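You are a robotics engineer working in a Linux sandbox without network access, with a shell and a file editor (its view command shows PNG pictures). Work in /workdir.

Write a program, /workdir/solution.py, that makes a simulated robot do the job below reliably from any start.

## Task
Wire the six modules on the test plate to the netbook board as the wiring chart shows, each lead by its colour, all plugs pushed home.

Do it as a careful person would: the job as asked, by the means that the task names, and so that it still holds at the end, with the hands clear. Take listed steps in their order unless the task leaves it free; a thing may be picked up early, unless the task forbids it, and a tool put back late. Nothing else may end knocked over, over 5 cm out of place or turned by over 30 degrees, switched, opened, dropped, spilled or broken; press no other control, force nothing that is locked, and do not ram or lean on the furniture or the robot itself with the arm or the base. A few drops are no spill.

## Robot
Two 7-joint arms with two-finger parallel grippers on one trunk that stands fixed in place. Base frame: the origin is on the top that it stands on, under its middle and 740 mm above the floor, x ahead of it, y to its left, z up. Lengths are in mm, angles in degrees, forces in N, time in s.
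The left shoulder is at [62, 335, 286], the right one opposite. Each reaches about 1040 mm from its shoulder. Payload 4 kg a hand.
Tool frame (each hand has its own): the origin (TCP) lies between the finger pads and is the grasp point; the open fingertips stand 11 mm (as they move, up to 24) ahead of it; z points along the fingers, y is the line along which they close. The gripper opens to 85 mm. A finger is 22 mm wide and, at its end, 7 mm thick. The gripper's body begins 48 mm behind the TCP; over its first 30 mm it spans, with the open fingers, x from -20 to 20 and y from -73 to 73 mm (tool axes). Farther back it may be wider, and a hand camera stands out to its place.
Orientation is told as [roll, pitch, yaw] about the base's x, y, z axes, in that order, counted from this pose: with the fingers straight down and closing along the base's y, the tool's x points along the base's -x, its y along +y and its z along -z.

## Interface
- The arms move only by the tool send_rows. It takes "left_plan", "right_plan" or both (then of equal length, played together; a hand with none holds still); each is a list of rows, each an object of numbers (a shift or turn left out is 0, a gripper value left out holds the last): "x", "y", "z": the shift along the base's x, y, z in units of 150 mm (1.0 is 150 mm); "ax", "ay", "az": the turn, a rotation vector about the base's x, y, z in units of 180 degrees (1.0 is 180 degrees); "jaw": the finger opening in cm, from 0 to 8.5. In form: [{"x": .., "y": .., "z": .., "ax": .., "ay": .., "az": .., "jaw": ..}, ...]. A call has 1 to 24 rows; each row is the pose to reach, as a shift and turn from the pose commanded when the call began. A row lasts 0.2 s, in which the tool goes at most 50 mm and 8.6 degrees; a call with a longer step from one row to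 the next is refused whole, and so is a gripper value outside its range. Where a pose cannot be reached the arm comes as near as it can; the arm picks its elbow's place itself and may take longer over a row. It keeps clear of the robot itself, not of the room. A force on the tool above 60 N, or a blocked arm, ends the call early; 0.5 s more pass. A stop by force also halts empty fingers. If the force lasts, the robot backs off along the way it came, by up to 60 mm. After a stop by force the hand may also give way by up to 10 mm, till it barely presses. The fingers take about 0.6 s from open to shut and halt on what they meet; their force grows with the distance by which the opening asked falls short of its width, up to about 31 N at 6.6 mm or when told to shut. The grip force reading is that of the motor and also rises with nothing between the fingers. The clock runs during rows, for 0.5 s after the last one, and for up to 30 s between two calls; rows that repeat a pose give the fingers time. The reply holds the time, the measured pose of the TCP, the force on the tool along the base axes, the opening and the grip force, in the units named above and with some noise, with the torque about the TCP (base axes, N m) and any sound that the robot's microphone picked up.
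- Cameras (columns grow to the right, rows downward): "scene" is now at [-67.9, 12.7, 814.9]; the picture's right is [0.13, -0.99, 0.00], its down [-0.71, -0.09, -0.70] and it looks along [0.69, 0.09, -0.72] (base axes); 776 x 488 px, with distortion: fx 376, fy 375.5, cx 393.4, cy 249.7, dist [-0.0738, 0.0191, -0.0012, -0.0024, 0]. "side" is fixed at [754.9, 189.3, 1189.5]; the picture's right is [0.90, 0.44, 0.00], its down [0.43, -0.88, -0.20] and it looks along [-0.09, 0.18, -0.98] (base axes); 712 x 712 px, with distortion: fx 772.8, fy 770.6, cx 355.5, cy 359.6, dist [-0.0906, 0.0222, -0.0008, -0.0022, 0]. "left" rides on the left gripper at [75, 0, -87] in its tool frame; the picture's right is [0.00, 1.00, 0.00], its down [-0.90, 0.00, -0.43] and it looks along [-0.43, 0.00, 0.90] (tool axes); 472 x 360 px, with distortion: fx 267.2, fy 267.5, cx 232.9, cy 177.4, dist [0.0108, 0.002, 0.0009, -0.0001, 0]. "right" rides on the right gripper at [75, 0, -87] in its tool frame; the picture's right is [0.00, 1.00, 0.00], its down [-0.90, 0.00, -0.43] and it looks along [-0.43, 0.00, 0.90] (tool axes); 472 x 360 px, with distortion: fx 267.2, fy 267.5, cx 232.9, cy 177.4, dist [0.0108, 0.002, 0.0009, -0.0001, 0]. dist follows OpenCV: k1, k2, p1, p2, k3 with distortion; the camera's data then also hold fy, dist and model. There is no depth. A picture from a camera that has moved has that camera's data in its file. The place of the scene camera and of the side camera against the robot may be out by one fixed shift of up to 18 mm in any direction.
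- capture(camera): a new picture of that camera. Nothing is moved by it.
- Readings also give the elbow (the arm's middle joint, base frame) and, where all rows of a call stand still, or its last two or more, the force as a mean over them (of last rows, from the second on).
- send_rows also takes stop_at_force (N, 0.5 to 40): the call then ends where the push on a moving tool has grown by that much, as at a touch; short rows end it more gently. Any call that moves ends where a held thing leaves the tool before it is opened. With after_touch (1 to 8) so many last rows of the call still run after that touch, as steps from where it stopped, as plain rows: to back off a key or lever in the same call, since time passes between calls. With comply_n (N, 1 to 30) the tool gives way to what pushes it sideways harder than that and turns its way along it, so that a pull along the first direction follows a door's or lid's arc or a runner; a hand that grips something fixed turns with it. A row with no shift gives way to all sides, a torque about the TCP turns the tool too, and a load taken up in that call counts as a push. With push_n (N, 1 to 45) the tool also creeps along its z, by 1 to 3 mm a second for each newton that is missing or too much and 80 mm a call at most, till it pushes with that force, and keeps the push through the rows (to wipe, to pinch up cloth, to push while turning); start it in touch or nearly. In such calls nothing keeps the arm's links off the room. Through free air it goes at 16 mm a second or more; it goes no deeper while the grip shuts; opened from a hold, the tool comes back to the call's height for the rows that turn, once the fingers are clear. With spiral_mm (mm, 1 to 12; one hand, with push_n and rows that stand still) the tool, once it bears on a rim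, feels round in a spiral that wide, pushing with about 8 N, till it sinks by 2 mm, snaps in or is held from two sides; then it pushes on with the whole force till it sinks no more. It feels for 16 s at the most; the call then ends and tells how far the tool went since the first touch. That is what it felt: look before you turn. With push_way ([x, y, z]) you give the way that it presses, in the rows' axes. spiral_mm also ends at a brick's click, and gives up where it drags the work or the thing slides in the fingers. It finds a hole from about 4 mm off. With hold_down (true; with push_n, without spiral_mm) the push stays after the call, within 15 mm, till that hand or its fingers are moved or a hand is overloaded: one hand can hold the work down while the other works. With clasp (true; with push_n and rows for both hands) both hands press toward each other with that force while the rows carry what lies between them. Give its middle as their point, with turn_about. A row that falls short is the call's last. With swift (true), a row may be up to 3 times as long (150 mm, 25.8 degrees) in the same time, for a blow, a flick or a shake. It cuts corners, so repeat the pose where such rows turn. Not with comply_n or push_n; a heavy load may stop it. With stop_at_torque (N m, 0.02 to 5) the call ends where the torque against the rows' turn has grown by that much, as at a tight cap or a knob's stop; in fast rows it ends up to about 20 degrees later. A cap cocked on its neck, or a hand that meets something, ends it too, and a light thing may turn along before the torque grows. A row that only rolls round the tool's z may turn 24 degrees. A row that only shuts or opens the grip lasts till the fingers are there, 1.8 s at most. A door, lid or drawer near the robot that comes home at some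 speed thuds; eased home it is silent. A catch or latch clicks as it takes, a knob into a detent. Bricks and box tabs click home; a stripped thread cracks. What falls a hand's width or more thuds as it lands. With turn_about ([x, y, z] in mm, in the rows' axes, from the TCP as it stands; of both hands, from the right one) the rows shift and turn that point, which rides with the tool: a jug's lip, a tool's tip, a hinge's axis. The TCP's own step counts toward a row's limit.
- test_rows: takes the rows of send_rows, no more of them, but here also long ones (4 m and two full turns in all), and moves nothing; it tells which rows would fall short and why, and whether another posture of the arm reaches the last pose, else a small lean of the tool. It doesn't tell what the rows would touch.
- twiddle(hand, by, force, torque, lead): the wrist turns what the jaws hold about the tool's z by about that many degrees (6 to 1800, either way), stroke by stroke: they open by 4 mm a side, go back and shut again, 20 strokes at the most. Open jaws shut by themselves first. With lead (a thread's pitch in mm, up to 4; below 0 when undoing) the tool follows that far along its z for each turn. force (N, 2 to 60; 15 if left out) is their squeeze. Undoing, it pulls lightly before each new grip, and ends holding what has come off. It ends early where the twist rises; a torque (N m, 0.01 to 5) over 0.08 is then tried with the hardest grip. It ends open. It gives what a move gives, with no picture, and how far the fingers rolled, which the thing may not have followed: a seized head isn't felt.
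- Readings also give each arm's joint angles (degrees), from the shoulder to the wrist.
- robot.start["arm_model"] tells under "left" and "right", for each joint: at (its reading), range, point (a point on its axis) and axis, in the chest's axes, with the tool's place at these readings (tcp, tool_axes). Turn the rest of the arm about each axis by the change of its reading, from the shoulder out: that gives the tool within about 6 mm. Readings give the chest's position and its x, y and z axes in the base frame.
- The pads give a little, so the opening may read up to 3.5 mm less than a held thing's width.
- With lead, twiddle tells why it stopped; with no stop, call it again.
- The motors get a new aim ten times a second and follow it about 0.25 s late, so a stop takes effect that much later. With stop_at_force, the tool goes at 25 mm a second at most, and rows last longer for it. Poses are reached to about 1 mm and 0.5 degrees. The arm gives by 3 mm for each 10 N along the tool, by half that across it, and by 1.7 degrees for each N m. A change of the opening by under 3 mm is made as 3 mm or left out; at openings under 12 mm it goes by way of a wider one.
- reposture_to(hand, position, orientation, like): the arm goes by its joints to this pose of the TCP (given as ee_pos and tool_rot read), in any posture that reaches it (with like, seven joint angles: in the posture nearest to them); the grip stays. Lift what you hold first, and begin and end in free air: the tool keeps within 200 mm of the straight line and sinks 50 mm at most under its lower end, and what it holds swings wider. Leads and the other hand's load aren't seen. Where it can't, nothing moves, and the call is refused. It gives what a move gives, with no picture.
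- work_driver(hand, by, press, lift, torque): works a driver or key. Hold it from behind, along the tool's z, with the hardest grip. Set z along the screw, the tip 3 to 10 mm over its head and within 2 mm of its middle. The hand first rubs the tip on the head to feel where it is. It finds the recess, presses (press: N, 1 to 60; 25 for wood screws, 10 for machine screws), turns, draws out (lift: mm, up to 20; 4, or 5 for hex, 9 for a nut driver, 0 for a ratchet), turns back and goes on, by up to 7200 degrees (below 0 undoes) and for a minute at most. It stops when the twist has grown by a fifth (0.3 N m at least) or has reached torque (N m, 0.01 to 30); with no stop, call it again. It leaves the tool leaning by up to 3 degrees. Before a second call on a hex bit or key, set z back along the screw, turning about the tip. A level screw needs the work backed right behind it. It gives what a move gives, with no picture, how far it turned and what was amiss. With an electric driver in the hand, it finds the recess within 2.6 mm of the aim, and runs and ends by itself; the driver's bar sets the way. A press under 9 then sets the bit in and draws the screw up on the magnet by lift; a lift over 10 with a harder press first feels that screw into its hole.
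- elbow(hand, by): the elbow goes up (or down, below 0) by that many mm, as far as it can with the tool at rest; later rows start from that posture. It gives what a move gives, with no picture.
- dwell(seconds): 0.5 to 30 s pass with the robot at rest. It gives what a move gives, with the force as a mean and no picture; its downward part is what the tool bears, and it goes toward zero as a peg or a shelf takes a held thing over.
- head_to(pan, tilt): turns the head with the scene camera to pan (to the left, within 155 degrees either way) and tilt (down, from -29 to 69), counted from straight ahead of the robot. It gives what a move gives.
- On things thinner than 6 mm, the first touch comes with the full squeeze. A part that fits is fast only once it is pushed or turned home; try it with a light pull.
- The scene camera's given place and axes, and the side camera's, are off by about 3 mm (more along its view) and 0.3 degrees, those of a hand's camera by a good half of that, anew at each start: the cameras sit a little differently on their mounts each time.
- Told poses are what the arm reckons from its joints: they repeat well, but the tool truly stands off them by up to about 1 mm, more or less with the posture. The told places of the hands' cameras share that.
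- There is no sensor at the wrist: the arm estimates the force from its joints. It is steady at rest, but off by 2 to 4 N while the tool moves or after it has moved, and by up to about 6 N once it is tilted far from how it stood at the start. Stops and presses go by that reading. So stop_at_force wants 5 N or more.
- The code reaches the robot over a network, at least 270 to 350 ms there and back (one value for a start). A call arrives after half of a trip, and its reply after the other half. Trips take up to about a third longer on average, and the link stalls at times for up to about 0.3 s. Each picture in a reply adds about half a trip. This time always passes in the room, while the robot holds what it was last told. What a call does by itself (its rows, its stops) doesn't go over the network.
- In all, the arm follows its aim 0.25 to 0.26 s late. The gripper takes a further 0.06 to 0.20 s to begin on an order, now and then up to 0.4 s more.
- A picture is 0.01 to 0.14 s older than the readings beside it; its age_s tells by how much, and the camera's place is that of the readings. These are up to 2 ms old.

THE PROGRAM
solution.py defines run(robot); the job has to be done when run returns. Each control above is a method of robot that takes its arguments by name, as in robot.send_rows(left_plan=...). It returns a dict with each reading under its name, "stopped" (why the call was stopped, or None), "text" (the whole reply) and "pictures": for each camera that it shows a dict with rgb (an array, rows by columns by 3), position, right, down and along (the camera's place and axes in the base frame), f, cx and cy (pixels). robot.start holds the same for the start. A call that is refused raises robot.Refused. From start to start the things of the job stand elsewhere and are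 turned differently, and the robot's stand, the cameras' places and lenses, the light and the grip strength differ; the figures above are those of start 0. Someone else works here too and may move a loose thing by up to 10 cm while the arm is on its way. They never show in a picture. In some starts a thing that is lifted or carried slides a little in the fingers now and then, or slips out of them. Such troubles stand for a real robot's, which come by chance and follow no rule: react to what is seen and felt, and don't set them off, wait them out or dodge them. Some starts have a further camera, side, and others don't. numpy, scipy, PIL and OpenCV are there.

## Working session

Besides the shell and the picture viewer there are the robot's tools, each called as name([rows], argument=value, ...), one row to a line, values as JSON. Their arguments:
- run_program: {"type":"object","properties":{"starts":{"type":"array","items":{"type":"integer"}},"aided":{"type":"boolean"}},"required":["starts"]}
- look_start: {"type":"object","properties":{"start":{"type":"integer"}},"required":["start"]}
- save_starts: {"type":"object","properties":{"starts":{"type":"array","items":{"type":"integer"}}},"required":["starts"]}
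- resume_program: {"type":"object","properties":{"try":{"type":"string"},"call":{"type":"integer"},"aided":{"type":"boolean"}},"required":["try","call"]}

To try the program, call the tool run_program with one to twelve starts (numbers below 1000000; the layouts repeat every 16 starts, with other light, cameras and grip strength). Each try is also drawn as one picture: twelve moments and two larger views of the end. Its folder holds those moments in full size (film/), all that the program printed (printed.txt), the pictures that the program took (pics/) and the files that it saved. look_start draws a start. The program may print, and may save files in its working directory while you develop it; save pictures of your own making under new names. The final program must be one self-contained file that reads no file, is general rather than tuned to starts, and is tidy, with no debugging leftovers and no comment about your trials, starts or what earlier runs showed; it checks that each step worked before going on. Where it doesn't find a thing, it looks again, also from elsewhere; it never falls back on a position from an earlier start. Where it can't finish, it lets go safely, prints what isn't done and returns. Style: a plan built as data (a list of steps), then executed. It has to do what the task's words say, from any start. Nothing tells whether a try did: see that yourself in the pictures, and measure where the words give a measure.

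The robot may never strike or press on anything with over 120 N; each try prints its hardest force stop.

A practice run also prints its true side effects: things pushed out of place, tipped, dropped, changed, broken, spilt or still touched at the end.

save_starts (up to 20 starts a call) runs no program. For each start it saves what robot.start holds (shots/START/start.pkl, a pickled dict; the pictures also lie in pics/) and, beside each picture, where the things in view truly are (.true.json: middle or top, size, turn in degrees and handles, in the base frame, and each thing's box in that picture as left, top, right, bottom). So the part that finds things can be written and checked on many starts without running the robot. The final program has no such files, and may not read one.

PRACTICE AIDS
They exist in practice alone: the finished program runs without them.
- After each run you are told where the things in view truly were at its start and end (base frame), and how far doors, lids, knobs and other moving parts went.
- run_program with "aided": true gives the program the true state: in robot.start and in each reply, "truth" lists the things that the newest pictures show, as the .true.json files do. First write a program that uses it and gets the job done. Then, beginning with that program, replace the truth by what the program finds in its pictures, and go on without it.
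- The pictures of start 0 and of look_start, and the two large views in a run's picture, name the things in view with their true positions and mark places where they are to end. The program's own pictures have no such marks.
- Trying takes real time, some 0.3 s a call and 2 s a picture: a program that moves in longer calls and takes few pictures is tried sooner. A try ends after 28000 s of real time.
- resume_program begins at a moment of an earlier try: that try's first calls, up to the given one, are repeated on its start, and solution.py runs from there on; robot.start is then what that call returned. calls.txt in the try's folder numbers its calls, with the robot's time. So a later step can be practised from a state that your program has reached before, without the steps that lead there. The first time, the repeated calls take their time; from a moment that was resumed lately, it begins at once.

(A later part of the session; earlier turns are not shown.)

```bash
cd /workdir; cat src/d_job.py
```

```text
# ---------------------------------------------------------------- choosing how

Grip = namedtuple("Grip", "pose jaw slant middle width tip")    # middle, tip: the plug's, in the tool's frame
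Entry = namedtuple("Entry", "socket heading")
Lay = namedtuple("Lay", "entry trail overshoot")
FINGER_LOW = 1.2                                                # how far the fingers stay off the bench
BEND_RADIUS = 15
SLANTS = (32, 38, 44, 50)                                       # of the fingers against a plug that is to go in
STEEP_SLANTS = (65, 90, 115)                                    # against one that is only to be laid elsewhere
DETOUR = 12                                                     # the cost of laying a lead elsewhere first
TRAIL_LENGTH = 196                                              # how far from its socket a trailed plug comes to lie
LAY_PATH = ((180, 182), (172, 155), (145, 110), (100, 75), (0, 52))     # the held tip: out from the socket, and up


def plug_axis(slant):
    """A held plug's axis in the tool's frame; it slants from the fingers toward the camera."""
    return turn("y", slant) @ UP


def grip_for(plug, kind, slant, skew=0, play=14):
    """The grip that has the fingers' lower corners beside a plug, turned off its line by skew."""
    width = SHAPES[kind].thick if abs(plug.roll) > 45 else SHAPES[kind].wide
    square = Pose(None, plug.heading + 180, slant + plug.pitch - 90)
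    corner = plug.middle + (9.5 - 22 * np.sin(np.radians(slant))) * plug.axes[:, 0]
    corner[2] = max(FINGER_LOW, corner[2] - 6)
    square = Pose.putting([-11, 0, 24], corner, *square[1:])
    middle = (plug.middle - square.place) @ square.axes
    return Grip(Pose.putting(middle, plug.middle, square.heading + skew, square.lean), width + play + abs(skew) / 2.5,
                slant, middle, width, middle + plug_axis(slant) * (BODY / 2 + SHAPES[kind].tip))


def cable_needed(socket, grip, pose):
    """How much cable it takes from a seated plug to the held one, with the bends at both ends."""
    back = -pose.axes @ plug_axis(grip.slant)
    chord = pose.at(grip.middle) + back * (BODY / 2 + RELIEF) - mouth(socket) * [1, 1, 0] - UP * (SEATED + BODY / 2 + RELIEF)
    bends = np.arccos(np.array([UP, -back]) @ chord / norm(chord))
    return norm(chord) + BEND_RADIUS * (bends - np.sin(bends)).sum()


def lying(place, heading, kind):
    return Plug(place * [1, 1, 0] + UP * SHAPES[kind].thick / 2, heading, 0, 0)


def landing(lay):
    """How the free end comes to lie; where the hand is turned against the trail, the cable bows."""
    twist, socket = wrap(lay.trail - lay.entry.heading), lay.entry.socket
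    place = mouth(socket) + way(lay.trail - twist / 4) * (TRAIL_LENGTH - abs(twist) / 3.5)
    return lying(place, lay.trail + 0.45 * twist, SOCKETS[socket].kind)


def plain_grip(kind, slant, play=14):
    """The grip on a plug that lies flat on the bench."""
    return grip_for(lying(np.zeros(3), 0, kind), kind, slant, play=play)


def best(options):
    """The cheapest of some pairs of cost and choice; the choice is None if no cost is finite."""
    return min([(np.inf, None), *options], key=lambda option: option[0])


def cheapest(options, surcharge):
    """Like best, with a further cost for each choice that is worked out only where it can matter."""
    found = np.inf, None
    for cost, choice in sorted(options, key=lambda option: option[0]):
        if cost < found[0] - 0.2:
            found = best([found, (cost + surcharge(choice), choice)])
    return found


def chosen(options):
    cost, choice = best(options)
    if cost == np.inf:
        raise Trouble("the hand has no room")
    return choice


class Planner:
    """Weighs grips, ways into a socket and places for the free end against the room as it is."""

    def __init__(self, arm, room, colour):
        self.arm, self.room, self.colour = arm, room, colour
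        self.kind = SOCKETS[room.wiring[colour][0]].kind
        self.hard, self.cables, self.loose = room.hard(), room.cables(), room.loose(but=colour)

    def upright(self, grip, tip, heading):
        """The pose that has the held plug upright with its tip at a place."""
        return self.arm.unwound(Pose.putting(grip.tip, tip, heading, grip.slant))

    def cost(self, poses, jaw, hard):
        """Infinite for poses out of reach or in touch with something hard; else more, the tighter they are."""
        postures = [self.arm.posture(pose) for pose in poses]
        reach = min(posture.margin for posture in postures)
        if reach < 5:
            return np.inf
        gap = min(min(clearance(pose, jaw, hard), self.room.room_for(pose, jaw, posture, self.arm.shoulder) - 8)
                  for pose, posture in zip(poses, postures))
        brush = max(10 - min(clearance(pose, jaw, self.cables) for pose in poses), 0)
        return np.inf if gap < 1 else max(25 - reach, 0) / 10 + max(8 - gap, 0) / 3 + brush / 10

    def grip(self, plug, slant, hard):
        options = []
        for skew in (0, 10, -10, 20, -20, 30, -30):
            for play in (14, 9, 6):
                grip = grip_for(plug, self.kind, slant, skew, play)
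                grip = grip._replace(pose=self.arm.unwound(grip.pose))
                crowding = sum(max(1 - clearance(grip.pose, jaw, self.loose), 0) for jaw in (grip.jaw, grip.width))
                cost = self.cost([grip.pose, grip.pose.shifted(UP * 60)], grip.jaw, hard) + 2 * crowding
                options.append((cost + (skew / 14) ** 2 + (14 - play) ** 2 / 25, grip))
                if cost < 1 or self.arm.posture(grip.pose).margin < 5:
                    break
            if best(options)[0] < 0.5:
                break
        cost, grip = best(options)
        return cost + self.room.ill_luck(plug.middle), grip

    def first(self, plug):
        """The best grip on a plug of a lead that lies loose, counting what can be done with it next."""
        grips = [(cost + (slant - SLANTS[0]) / 10, grip)
                 for slant in SLANTS + STEEP_SLANTS for cost, grip in [self.grip(plug, slant, self.hard)]]
        return cheapest(grips, lambda grip: min(self.lay(grip)[0], DETOUR))

    def aside(self, grip):
        """The path that lays a hanging lead out on the bare bench, with the held plug where it is easily gripped."""
        options = []
        for x, y, heading in product(range(-340, 341, 40), range(-140, 261, 40), range(0, 360, 30)):
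            plug = lying(np.array([x, y, 0]), heading, self.kind)
            course = plug.middle - np.outer(np.arange(-20, 260, 20), way(heading))
            if not self.room.free(course).all():
                continue
            easy = grip_for(plug, self.kind, SLANTS[0])
            cost = self.cost([self.arm.unwound(easy.pose)], easy.jaw, self.hard) + self.room.ill_luck(plug.middle)
            cost += max(25 - self.room.gap_at(course[:4], self.colour), 0) / 2 + max(15 - self.room.gap_at(course, self.colour), 0) / 8
            down = self.arm.unwound(Pose.putting(grip.middle, plug.middle + UP * 2, heading + 180, grip.slant - 90))
            path = [down.shifted(UP * up - back * way(heading)) for back, up in ((250, 275), (130, 140), (30, 15), (0, 0))]
            path[0] = path[0]._replace(lean=min(down.lean / 2, 0))
            if cost < np.inf:
                options.append((cost + self.cost(path, grip.width + 14, self.hard) + norm(plug.middle - self.arm.pose.place) / 300, path))
        return chosen(options)

    def entries(self, socket, grip, *beside):
        """The headings with which a held plug can go into a socket, beside plugs yet to come, with their costs."""
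        return self.entries_for(socket, grip.slant, grip.width, tuple(grip.tip.round(1)), beside)

    @lru_cache
    def entries_for(self, socket, slant, width, tip, beside):
        headings = range(0, 360, 15)
        if self.kind == "flat":
            headings = (90, 270) if width == SHAPES["flat"].wide else (0, 180)
        hard = np.vstack([self.hard, *map(seated_plug, beside)])
        hard = hard[norm(hard[:, :2] - mouth(socket)[:2]) > 14]
        options = []
        for heading in headings:
            poses = [self.arm.unwound(Pose.putting(np.array(tip), mouth(socket) + UP * height, heading, slant))
                     for height in (-SHAPES[self.kind].tip, 50)]
            options.append((self.cost(poses, width + 10, hard), Entry(socket, heading)))
        return [option for option in options if option[0] < np.inf]

    def second(self, plug, first, socket):
        """The best grip on a plug that trails from a first socket, together with the way into its own."""
        options, hard = [], np.vstack([self.hard, seated_plug(first)])
        for slant in SLANTS[1:] + SLANTS[:1]:
            slant_cost = max((slant - SLANTS[1]) / 20, (SLANTS[1] - slant) / 3)
            grip_cost, grip = self.grip(plug, slant, hard) if slant_cost < best(options)[0] else (np.inf, None)
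            if grip_cost < np.inf:
                grip_cost += max(8 - clearance(grip.pose, grip.jaw, balls_at(trailing(first, plug.middle), 2)), 0) / 6
                cost, entry = cheapest(self.entries(socket, grip, first), lambda entry: abs(
                    self.upright(grip, mouth(socket), entry.heading).heading - grip.pose.heading) / 200)
                options.append((slant_cost + grip_cost + cost, (grip, entry)))
        return best(options)

    def lay_path(self, grip, lay):
        foot = mouth(lay.entry.socket) * [1, 1, 0]
        return [self.upright(grip, foot + way(lay.trail) * (out - lay.overshoot) + UP * up, lay.entry.heading)
                for out, up in LAY_PATH]

    def trails(self, grip):
        """The ways to fill a first socket and trail the other end over the bench, with their costs."""
        tall = self.room.tall()
        for socket in self.room.wiring[self.colour]:
            for trail in range(0, 360, 5):
                crossing = max(25 - level_gap(tall, mouth(socket) + np.outer(np.arange(20, 150, 10), way(trail))), 0) / 8
                options = []
                for cost, entry in self.entries(socket, grip):
                    twist = abs(wrap(trail - entry.heading)) / (40 if self.kind == "flat" else 60)
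                    space = self.space(landing(Lay(entry, trail, 0))) if twist <= 1 else 0
                    cost += crossing + twist ** 2 / 2 + max(22 - space, 0) / 4
                    options += [(cost + (overshoot == 0), Lay(entry, trail, overshoot)) for overshoot in (30, 0) if space > 2]
                yield cheapest(options, lambda lay: self.cost(self.lay_path(grip, lay)[::2], grip.width, self.hard))

    def space(self, plug):
        return self.room.gap_at(plug.middle + np.outer(range(-26, 27, 13), way(plug.heading)), self.colour)

    @lru_cache(512)
    def picking_up(self, lay):
        """What it will cost to take up the trailed end and put it in, even if it strays a little."""
        plug, first = landing(lay), lay.entry.socket
        socket, = set(self.room.wiring[self.colour]) - {first}
        cost = self.second(plug, first, socket)[0]
        strays = [plug._replace(middle=plug.middle + side * way(plug.heading + 90)) for side in (10, -10) if cost < np.inf]
        return cost + sum(np.clip(self.second(stray, first, socket)[0] - cost, 0, 6) for stray in strays) / 3

    def lay(self, grip):
        """Which socket to fill first, and where to trail the other end."""
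        return cheapest(self.trails(grip) if grip.slant in SLANTS else [], self.picking_up)
```

```bash
cd /workdir; cat src/e_job.py src/f_run.py
```

```text
# ---------------------------------------------------------------- the work

PUSH_TOUCH, PUSH_SLIDE, PUSH_FEEL, PUSH_MOST = 3, 6, 14, 38    # N: at a touch, sliding, trying a hole, and in one
GIVE = 0.55                                                     # mm that the arm gives for each N
SEARCH_LINES, SEARCH_WIDTH = (0, 2, -2, 4, -4, 6, -6, 8), 4.5   # where the tip feels for the hole, off the socket's middle
HANG = 215                                                      # how far a lead hangs down from the hand
HOME = Pose(np.array([-30, 0, 260]), 225, 0)
HEAD_PANS = (20, 50, -15, 80, -50)                              # where the head looks for the plate, try by try
CHART_VIEWS = ((-60, 85, 275), (20, 65, 290), (-100, 40, 300), (60, 30, 300))


class Job:
    def __init__(self, robot):
        self.robot, self.arm, self.room = robot, Arm(robot), Room()
        self.attempt, self.plate_known, self.trail_ends = 0, False, {}

    def seated_ends(self, colour):
        return [name for name in self.room.wiring[colour] if name in self.room.seated]

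    def kind(self, colour):
        return SOCKETS[self.room.wiring[colour][0]].kind

    def planner(self, colour):
        return Planner(self.arm, self.room, colour)

    # -- moving

    def move(self, target, choices, jaw=None, speed=200, rules=(lambda pose: True,)):
        """Goes to a pose by a clear way, under the first rule that leaves one; a choice is a list of poses to pass near."""
        arm = self.arm
        for allowed, vias in product(rules, choices):
            for path in Router(arm, self.room, arm.jaw if jaw is None else jaw, allowed).ways(vias, target):
                return arm.steer(path, speed, jaw)
        raise Trouble("no clear way")

    def travel(self, target, jaw=None, speed=200):
        """Takes the empty hand to a pose, over the top if it is far."""
        start, target = self.arm.pose, self.arm.unwound(target)
        first, last = (pose.shifted(UP * max(190 - pose.place[2], 0)) for pose in (start, target))
        middle = Pose((first.place + last.place) / 2, (first.heading + last.heading) / 2, -10)
        direct = norm(target.place - start.place) < 140 or min(start.place[2], target.place[2]) > 150
        self.move(target, [[]] * bool(direct) + [[first, last], [first, middle, last]], jaw, speed)

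    def recentre(self):
        self.travel(HOME)
        self.arm.unwind()

    def let_go(self):
        """Sets down what the hand holds, and takes the hand up into the open."""
        arm = self.arm
        if arm.jaw == 0:
            router, pose = Router(arm, self.room, 30), arm.pose
            while arm.gap > 1.5 and (router.margins(pose.shifted(-UP * 10), arm.posture(pose))[:4] > [0, 5, 12, 12]).all():
                pose = pose.shifted(-UP * 10)
            arm.go(pose, speed=80)
            arm.go(jaw=arm.gap + 14, rest=4)
        if arm.pose.place[2] < 150:
            arm.go(arm.pose.shifted(UP * 30 - 40 * arm.pose.axes[:, 2]), speed=70)
        self.travel(HOME)
        arm.unwind(always=True)

    def recover(self):
        """Lets go and gets the hand clear; where a way is blocked, tries again from higher up and in the usual posture."""
        for rise in (0, 40, 80) if self.plate_known else ():
            with suppress(Trouble, self.robot.Refused):
                self.arm.go(self.arm.pose.shifted(UP * rise), speed=60)
                if rise and self.arm.jaw and self.arm.pose.place[2] > 220:
                    self.arm.unwind(always=True)
            with suppress(Trouble, self.robot.Refused):
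                return self.let_go()

    def handiest(self, options):
        """The first of some lists of poses that is easy for the arm, or else the least hard."""
        def ease(poses):
            router = Router(self.arm, self.room, 85)
            return min(25, *(router.margins(pose, self.arm.posture(pose)).min() for pose in map(self.arm.unwound, poses)))

        return max(options, key=ease)

    def view_from(self, pose):
        """A picture from a pose; when a step is tried again, from a little elsewhere."""
        if self.attempt:
            pose, = self.handiest([pose.shifted(reach * way(100 * self.attempt) + UP * reach / 3)] for reach in (24, -24, 0))
        self.travel(pose, jaw=85)
        return self.arm.look()

    # -- finding things

    def find_plate(self):
        arm = self.arm
        arm.use_frame(Frame())
        arm.go(arm.pose.shifted(UP * max(320 - arm.pose.place[2], 0)))
        picture = self.robot.start["pictures"]["scene"]
        if self.attempt:
            self.robot.head_to(pan=HEAD_PANS[self.attempt - 1], tilt=45)
            picture = self.robot.capture(camera="scene")["pictures"]["scene"]
        arm.use_frame(Frame(*find_board(View(picture, arm.frame, on_hand=False), (550, 0), (550, 900))))
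        arm.go(arm.unwound(Pose(np.array([-30, 20, 320]), 270, -10)))
        arm.use_frame(arm.frame.moved(*find_board(arm.look(), (0, 0), 250)))
        self.plate_known = True

    def read_chart(self):
        self.arm.go(Pose(np.array(CHART_VIEWS[self.attempt]), 270, -58))
        self.room.chart, self.room.wiring = read_chart(self.arm.look())
        self.recentre()

    def calibrate(self):
        middle = UP * SOCKET_TOP
        views = [self.view_from(Pose.viewing(middle + [x, 0, 0], 235, heading, lean, 12))
                 for x, heading, lean in ((-50, 270, -15), (50, 270, 5), (0, 270, 30), (0, 180, -15), (-30, 90, 0), (0, 180, 15))]
        frame, self.arm.mount = register(views, self.arm.frame)
        self.arm.use_frame(frame)

    def survey_bench(self):
        for side in (1, -1):
            self.survey(side, COLOURS[0])

    def note_leads(self, view, middle, half):
        """Notes where leads lie on the bare bench."""
        grid = level_grid(middle, half, 1, 3)
        rgb, seen = view.sample(grid), view.shows(grid) & self.room.free_in(view)(grid)
        for colour in COLOURS:
            if self.room.seated & set(self.room.wiring[colour]):
                self.room.lying.pop(colour, None)
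                continue
            there = ((colour_share(rgb, colour, 0.3) > 0.6) & seen).astype(np.uint8)
            _, labels, stats, _ = cv2.connectedComponentsWithStats(there)
            there &= (stats[:, cv2.CC_STAT_AREA] > 120)[labels]
            depth = cv2.distanceTransform(there, cv2.DIST_L2, 3)
            ridge = (depth > 0) & (depth >= cv2.dilate(depth, np.ones((3, 3))))
            radius = np.where(depth[ridge] > 4.5, depth[ridge] - 0.7, 1.8)
            balls = np.column_stack([grid[ridge][:, :2], np.minimum(radius, 4), radius])[::2]
            old = self.room.lying.get(colour, np.zeros((0, 4)))
            unseen = ~(view.shows(old[:, :3]) & (abs(old[:, :2] - middle[:2]) < half).all(1))
            self.room.lying[colour] = np.vstack([old[unseen], balls])

    def survey(self, side, colour):
        """Looks over the bench on one side of the plate; gives the plugs of a colour that lie there."""
        middle = np.array([285 * side, 45, 0])
        view = self.view_from(Pose.viewing(middle, 350, 180, -20 if side > 0 else -10, 15))
        self.note_leads(view, middle, (135, 250))
        return spot_plugs([view], colour, self.kind(colour), middle, (135, 250), [5], self.room.free_in(view))

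    def look_near(self, place, colour):
        """The plugs of a colour round a place on the bench, or round a place above it, wherever they lie."""
        outward = bearing(place) + 180
        pose, = self.handiest([Pose.viewing(place, 290, outward + swing, lean, 10)]
                              for swing in (0, 40, -40, 80, -80) for lean in (-20, 0, -40))
        view = self.view_from(pose)
        self.note_leads(view, place, 130)
        allowed = anywhere if place[2] > 8 else self.room.free_in(view)
        return spot_plugs([view], colour, self.kind(colour), place, 130, [place[2]], allowed)

    def search(self, colour):
        """The loose plugs of a colour, look by look: first where its lead was last seen, then all over."""
        side = 1 if self.room.lying.get(colour, np.zeros((0, 4)))[:, 0].sum() >= 0 else -1
        yield self.survey(side, colour)
        yield self.survey(-side, colour)
        for place in product((-90, 90), (-90, 90), [14]):
            yield self.look_near(np.array(place), colour)

    def close_poses(self, plug, grip):
        return self.handiest([Pose.viewing(plug.middle, 200, grip.pose.heading + swing, lean, -2).shifted(side * way(plug.heading + 90))
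                              for side in (35, -35)] for swing in (0, 25, -25) for lean in (grip.pose.lean, -42, -25))

    def measure(self, plug, colour, grip):
        """A plug's pose from two close views."""
        kind = self.kind(colour)
        views = [self.view_from(pose) for pose in self.close_poses(plug, grip)]
        self.note_leads(views[1], plug.middle, 60)
        found = spot_plugs(views, colour, kind, plug.middle, 50, (4, 8, 13, 19, 26), anywhere)
        if not found:
            raise Trouble("the plug is not where it was seen")
        guess = min(found, key=lambda other: norm(other.middle - plug.middle))
        fits = [fit_plug(views, colour, kind, guess._replace(roll=roll)) for roll in ((0, 90) if kind == "flat" else (0,))]
        plug, misfit = min(fits, key=lambda fit: fit[1])
        print("   fit", colour, plug.middle.round(1), np.round(plug[1:], 1), round(misfit, 3))
        if misfit > 0.33:
            raise Trouble("what was seen is not shaped like a plug")
        rest = (SHAPES[kind].wide if abs(plug.roll) > 45 else SHAPES[kind].thick) / 2
        if abs(plug.middle[2] - rest) < 3.5 and abs(plug.pitch) < 12:
            plug = plug._replace(middle=plug.middle * [1, 1, 0] + UP * rest, pitch=0)
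        return plug

    # -- picking a plug up

    def grasp(self, grip):
        self.travel(grip.pose.shifted(UP * 30), jaw=grip.jaw, speed=120)
        self.arm.go(grip.pose.shifted(UP * 4), speed=70)
        self.arm.settle(grip.pose, grip.middle)
        self.close_on(grip)

    def close_on(self, grip):
        self.arm.go(jaw=0, rest=4)
        self.check_hold(grip)

    def check_hold(self, grip):
        if abs(self.arm.gap - grip.width) > 2:
            raise Trouble("the plug is not in the fingers")

    # -- putting a plug in

    def push(self, grip, idle, rim=np.inf):
        """Pushes the held plug down, yielding to side forces, till it snaps in or stalls.

        Gives how deep the tip got, and whether it is in the hole."""
        arm, touched, log = self.arm, np.inf, []
        while True:
            depth, force = SOCKET_TOP - arm.placed(grip.tip)[2], arm.force - idle
            log.append(f"{depth:.1f}/{force[2]:.0f}")
            if force[2] > PUSH_TOUCH:
                touched = min(touched, depth)
            entered = "snap" in arm.sounds or depth > min(touched + 1, rim + 2.5)
            if "snap" in arm.sounds or depth > 24 or force[2] > (PUSH_MOST if entered else PUSH_FEEL):
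                print("   push", *log[3 * (len(log) > 6):], force.round(), arm.placed(grip.tip)[:2].round(1), entered, "snap" in arm.sounds)
                return depth, entered
            aside = GIVE * force * [1, 1, 0] * (touched < np.inf)
            arm.go(arm.pose.shifted(aside - UP * 2.5), speed=30, slack=40)

    def find_hole(self, grip, hover):
        """Pushes the held plug into the socket under it; where the tip meets the rim, slides it to and fro."""
        arm, rim = self.arm, np.inf
        idle = arm.force
        for index, along in enumerate(SEARCH_LINES):
            depth, entered = self.push(grip, idle, rim)
            if entered:
                return
            rim = min(rim, depth)
            height = arm.pose.place[2] + GIVE * ((arm.force - idle)[2] - PUSH_SLIDE)
            line = hover.shifted(along * way(hover.heading) + UP * (height - hover.place[2]))
            side = SEARCH_WIDTH * way(hover.heading + 90) * (-1) ** index
            arm.go(line, speed=30, slack=40)
            arm.go(line.shifted(side), line.shifted(-side), line, speed=6, slack=40)
        raise Trouble("the plug does not find the hole")

    def insert(self, grip, colour, entry):
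        """Pushes the held plug home; if it sticks half way, takes it afresh and pushes again."""
        def upright(height):
            return arm.unwound(Pose.putting(grip.tip, mouth(entry.socket) + UP * height, entry.heading, grip.slant))

        arm = self.arm
        arm.settle(upright(11), grip.tip)
        self.check_hold(grip)
        arm.sounds = ""
        self.note("hover", colour, grip)
        self.find_hole(grip, upright(11))
        for regrip in range(3):
            arm.go(arm.actual, speed=40, slack=40)
            home = "snap" in arm.sounds
            arm.go(jaw=grip.width + 10, rest=3)
            if home or regrip == 2:
                break
            arm.settle(upright(-4), grip.tip)
            self.close_on(grip)
            self.push(grip, arm.force, -np.inf)
        if home:
            self.room.seated.add(entry.socket)
        arm.go(arm.pose.shifted(-70 * arm.pose.axes[:, 2]), speed=70)
        if not home:
            raise Trouble("the plug does not go home")

    def unplug(self, colour):
        """Pulls out the end of a lead that is in; gives the grip that it is held with."""
        arm, plan, (socket,) = self.arm, self.planner(colour), self.seated_ends(colour)
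        grips = [plain_grip(plan.kind, slant, play=10) for slant in SLANTS]
        grip, entry = chosen((cost + (grip.slant - SLANTS[0]) / 10, (grip, entry))
                             for grip in grips for cost, entry in plan.entries(socket, grip))
        pose = plan.upright(grip, mouth(socket) + UP * (SEATED - SOCKET_TOP - BODY / 2 - SHAPES[plan.kind].tip), entry.heading)
        self.room.trail = np.zeros((0, 3))
        self.travel(pose.shifted(UP * 60), jaw=grip.jaw, speed=120)
        arm.settle(pose, grip.middle)
        self.close_on(grip)
        arm.go(pose.shifted(UP * 45), speed=20, slack=40)
        self.room.seated.remove(socket)
        return grip

    # -- the two ends of a lead

    def carry(self, toward, target):
        """Draws a lead up by the held plug, toward where it lies, and takes it, hanging, to a pose."""
        def away(pose):
            return min(norm((pose.place - end)[:2]) for end in (start, target.place))

        def off_bench(pose):
            return pose.place[2] > min(away(pose) * 1.4, height - 45) - 30

        def over_cables(pose):
            in_reach = tall[tall[:, 2] + 15 > pose.place[2] - HANG]
            return off_bench(pose) and (away(pose) < 30 or level_gap(in_reach, pose.place + 30 * way(pose.heading)) > 45)

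        start, tall, height = self.arm.pose.place, self.room.tall(), 340 if self.room.seated else 290
        lifted = Pose(np.append((start + toward)[:2], height), self.arm.pose.heading, -20)
        over = target._replace(place=np.append(target.place[:2] * 0.9, height - 15))
        middle = Pose((lifted.place + over.place) / 2, (lifted.heading + over.heading) / 2, 0)
        self.move(target, [[lifted, over], [lifted, middle, over]], speed=150, rules=(over_cables, off_bench))

    def lay_aside(self, colour, grip, toward):
        """Lays the held lead out on the bare bench."""
        arm, path = self.arm, self.planner(colour).aside(grip)
        print("   aside", path[-1])
        self.carry(toward, path[0])
        arm.go(path[0], speed=80, rest=5)
        arm.go(*path[1:], speed=80)
        arm.go(jaw=grip.width + 14, rest=3)
        arm.go(arm.pose.shifted(UP * 50), speed=80)
        self.room.lying[colour] = balls_at([pose.place * [1, 1, 0] for pose in path], 2)

    def seat_first(self, colour, grip, toward):
        """Takes the held plug to a socket of its lead, so that the other end trails on the bench, and pushes it home."""
        arm, plan = self.arm, self.planner(colour)
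        lay = plan.lay(grip)[1]
        print("   ", lay)
        if lay is None:
            self.lay_aside(colour, grip, toward)
            return
        path = plan.lay_path(grip, lay)
        self.carry(toward, path[0])
        arm.go(path[0], speed=80, rest=5)
        arm.go(*path[1:], speed=80)
        self.trail_ends[colour] = landing(lay).middle
        self.insert(grip, colour, lay.entry)
        self.room.trail = trailing(lay.entry.socket, self.trail_ends[colour])

    def first_end(self, colour):
        self.recentre()
        for plugs in self.search(colour):
            plan = self.planner(colour)
            cost, choice = best((cost, (plug, grip)) for plug in plugs for cost, grip in [plan.first(plug)])
            if cost < np.inf:
                break
        else:
            raise Trouble("no plug of the lead is seen where it can be gripped")
        with self.room.trying(choice[0].middle):
            plug = self.measure(choice[0], colour, choice[1])
            grip = chosen([self.planner(colour).first(plug)])
            print("   grip skew", round(wrap(grip.pose.heading - plug.heading - 180)), "slant", grip.slant)
            self.grasp(grip)
            self.note("picked", colour, grip)
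            self.arm.go(self.arm.pose.shifted(UP * 50 - way(plug.heading) * 15), speed=100)
            self.seat_first(colour, grip, -110 * way(plug.heading))
        if not self.seated_ends(colour):
            raise Trouble("the lead had to be laid elsewhere first")

    def trailing_end(self, colour, first, socket):
        """The plug that trails from a first socket, with a grip for it; None if it is not to be had."""
        foot = mouth(first) * [1, 1, 0]
        place = self.trail_ends.get(colour, foot + 150 * way(bearing(foot)))
        for place in (place, (place + foot) / 2):
            plugs = [plug for plug in self.look_near(place, colour) if norm(plug.middle - foot) < CABLE + 45]
            plan = self.planner(colour)
            cost, choice = best((cost, (plug, way_in[0])) for plug in plugs
                                for cost, way_in in [plan.second(plug, first, socket)] if cost < np.inf)
            if choice:
                return choice
        return None

    def second_end(self, colour):
        first, socket = sorted(self.room.wiring[colour], key=lambda name: name not in self.room.seated)
        choice = self.trailing_end(colour, first, socket)
        if choice is None:
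            print("   lay anew")
            self.room.failures += [self.trail_ends[colour]] * (colour in self.trail_ends)
            self.seat_first(colour, self.unplug(colour), np.zeros(3))
            raise Trouble("the free end had to be laid out anew")
        self.room.trail = trailing(first, choice[0].middle)
        with self.room.trying(choice[0].middle):
            plug = self.measure(choice[0], colour, choice[1])
            grip, entry = chosen([self.planner(colour).second(plug, first, socket)])
            print("   laid r", norm((plug.middle - mouth(first))[:2]).round(), "skew", round(wrap(grip.pose.heading - plug.heading - 180)), "slant", grip.slant, entry)
            self.grasp(grip)
            self.note("picked", colour, grip)
            self.room.trail = np.zeros((0, 3))
            self.bring_over(grip, first, entry)
            self.insert(grip, colour, entry)

    def bring_over(self, grip, first, entry):
        """Takes the held plug from the bench to its socket, and keeps the cable from the first socket slack."""
        def tip_at(share):
            return foot + share * across + UP * (20 + np.sqrt(max(120 ** 2 - norm(share * across) ** 2, 35 ** 2)))

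        def upright(tip):
            return arm.unwound(Pose.putting(grip.tip, tip, entry.heading, grip.slant))

        arm = self.arm
        foot, across = mouth(first) * [1, 1, 0], mouth(entry.socket) - mouth(first)
        out = way(bearing(arm.pose.place - foot))
        arm.go(arm.pose.shifted(UP * 50 - out * 25), speed=80)
        over = upright(tip_at(1))
        vias = [Pose.putting(grip.middle, foot + 80 * out + UP * 140, arm.pose.heading, -20),
                Pose.putting(grip.middle, foot + 0.25 * across + UP * 150, over.heading, -5), upright(tip_at(0.6))]
        most = max(175, *(cable_needed(first, grip, pose) + 4 for pose in (arm.pose, over)))
        self.move(over, [vias], speed=130, rules=[lambda pose: cable_needed(first, grip, pose) < most])
        arm.go(upright(mouth(entry.socket) + UP * 18), speed=80)

    def has_room(self, colour):
        """Whether there is a place to trail a lead, with the other leads as they lie."""
        return bool(self.seated_ends(colour)) or self.planner(colour).lay(plain_grip(self.kind(colour), SLANTS[0]))[0] < DETOUR

    def wire(self, colour):
        if not self.seated_ends(colour):
            self.first_end(colour)
        if len(self.seated_ends(colour)) == 1:
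            self.second_end(colour)

    # -- checking

    def inspect(self):
        """Looks the plate over from two sides; a socket that shows bare has lost its plug."""
        for x, heading, lean in ((0, 270, 15), (-30, 90, 10)):
            view = self.view_from(Pose.viewing(UP * SOCKET_TOP + [x, 0, 0], 260, heading, lean, 12))
            empty = {name for name in self.room.seated if is_bare(view, name)}
            if empty:
                print("   EMPTY", empty)
            self.room.seated -= empty


# ---------------------------------------------------------------- the plan

Step = namedtuple("Step", "words action tries arguments ready", defaults=((), lambda job: True))
ROUNDS = 3

PREPARATION = [
    Step("find the plate", Job.find_plate, 1 + len(HEAD_PANS)),
    Step("read the chart", Job.read_chart, len(CHART_VIEWS)),
    Step("measure the sockets", Job.calibrate, 4),
    Step("look the bench over", Job.survey_bench, 3),
]
INSPECTION = [Step("look the plugs over", Job.inspect, 3)]


def wiring_plan(wiring):
    """Flat plugs go first, as they leave the hand the least choice, and sockets are filled from the front to the back."""
    def rank(colour):
        module, board = (SOCKETS[name] for name in wiring[colour])
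        return board.kind != "flat", board.y, module.y

    return [Step(f"wire the {colour} lead", Job.wire, 8, (colour,), Job.has_room) for colour in sorted(wiring, key=rank)]


def carry_out(job, step):
    """Carries a step out, and lets go and tries again where it fails; gives whether it is done."""
    job.room.failures.clear()
    for job.attempt in range(step.tries):
        try:
            step.action(job, *step.arguments)
            return True
        except (Trouble, job.robot.Refused) as trouble:
            print(f"Trying to {step.words}: {trouble}")
            job.recover()
    return False


def execute(job, plan):
    """Carries a plan out; a step that is not ready lets later ones go first."""
    waiting = list(plan)
    while waiting:
        step = next((step for step in waiting if step.ready(job, *step.arguments)), waiting[0])
        waiting.remove(step)
        carry_out(job, step)


def run(robot):
    job = Job(robot)
    for step in PREPARATION:
        if not carry_out(job, step):
            print(f"Not done: could not {step.words}; nothing is wired.")
            return
    for _ in range(ROUNDS):
        execute(job, wiring_plan(job.room.wiring))
        execute(job, INSPECTION)
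        if job.room.seated == set(SOCKETS):
            break
    job.recover()
    for colour, pair in job.room.wiring.items():
        for socket in set(pair) - job.room.seated:
            print(f"Not done: the {colour} lead is not in {socket}.")
```

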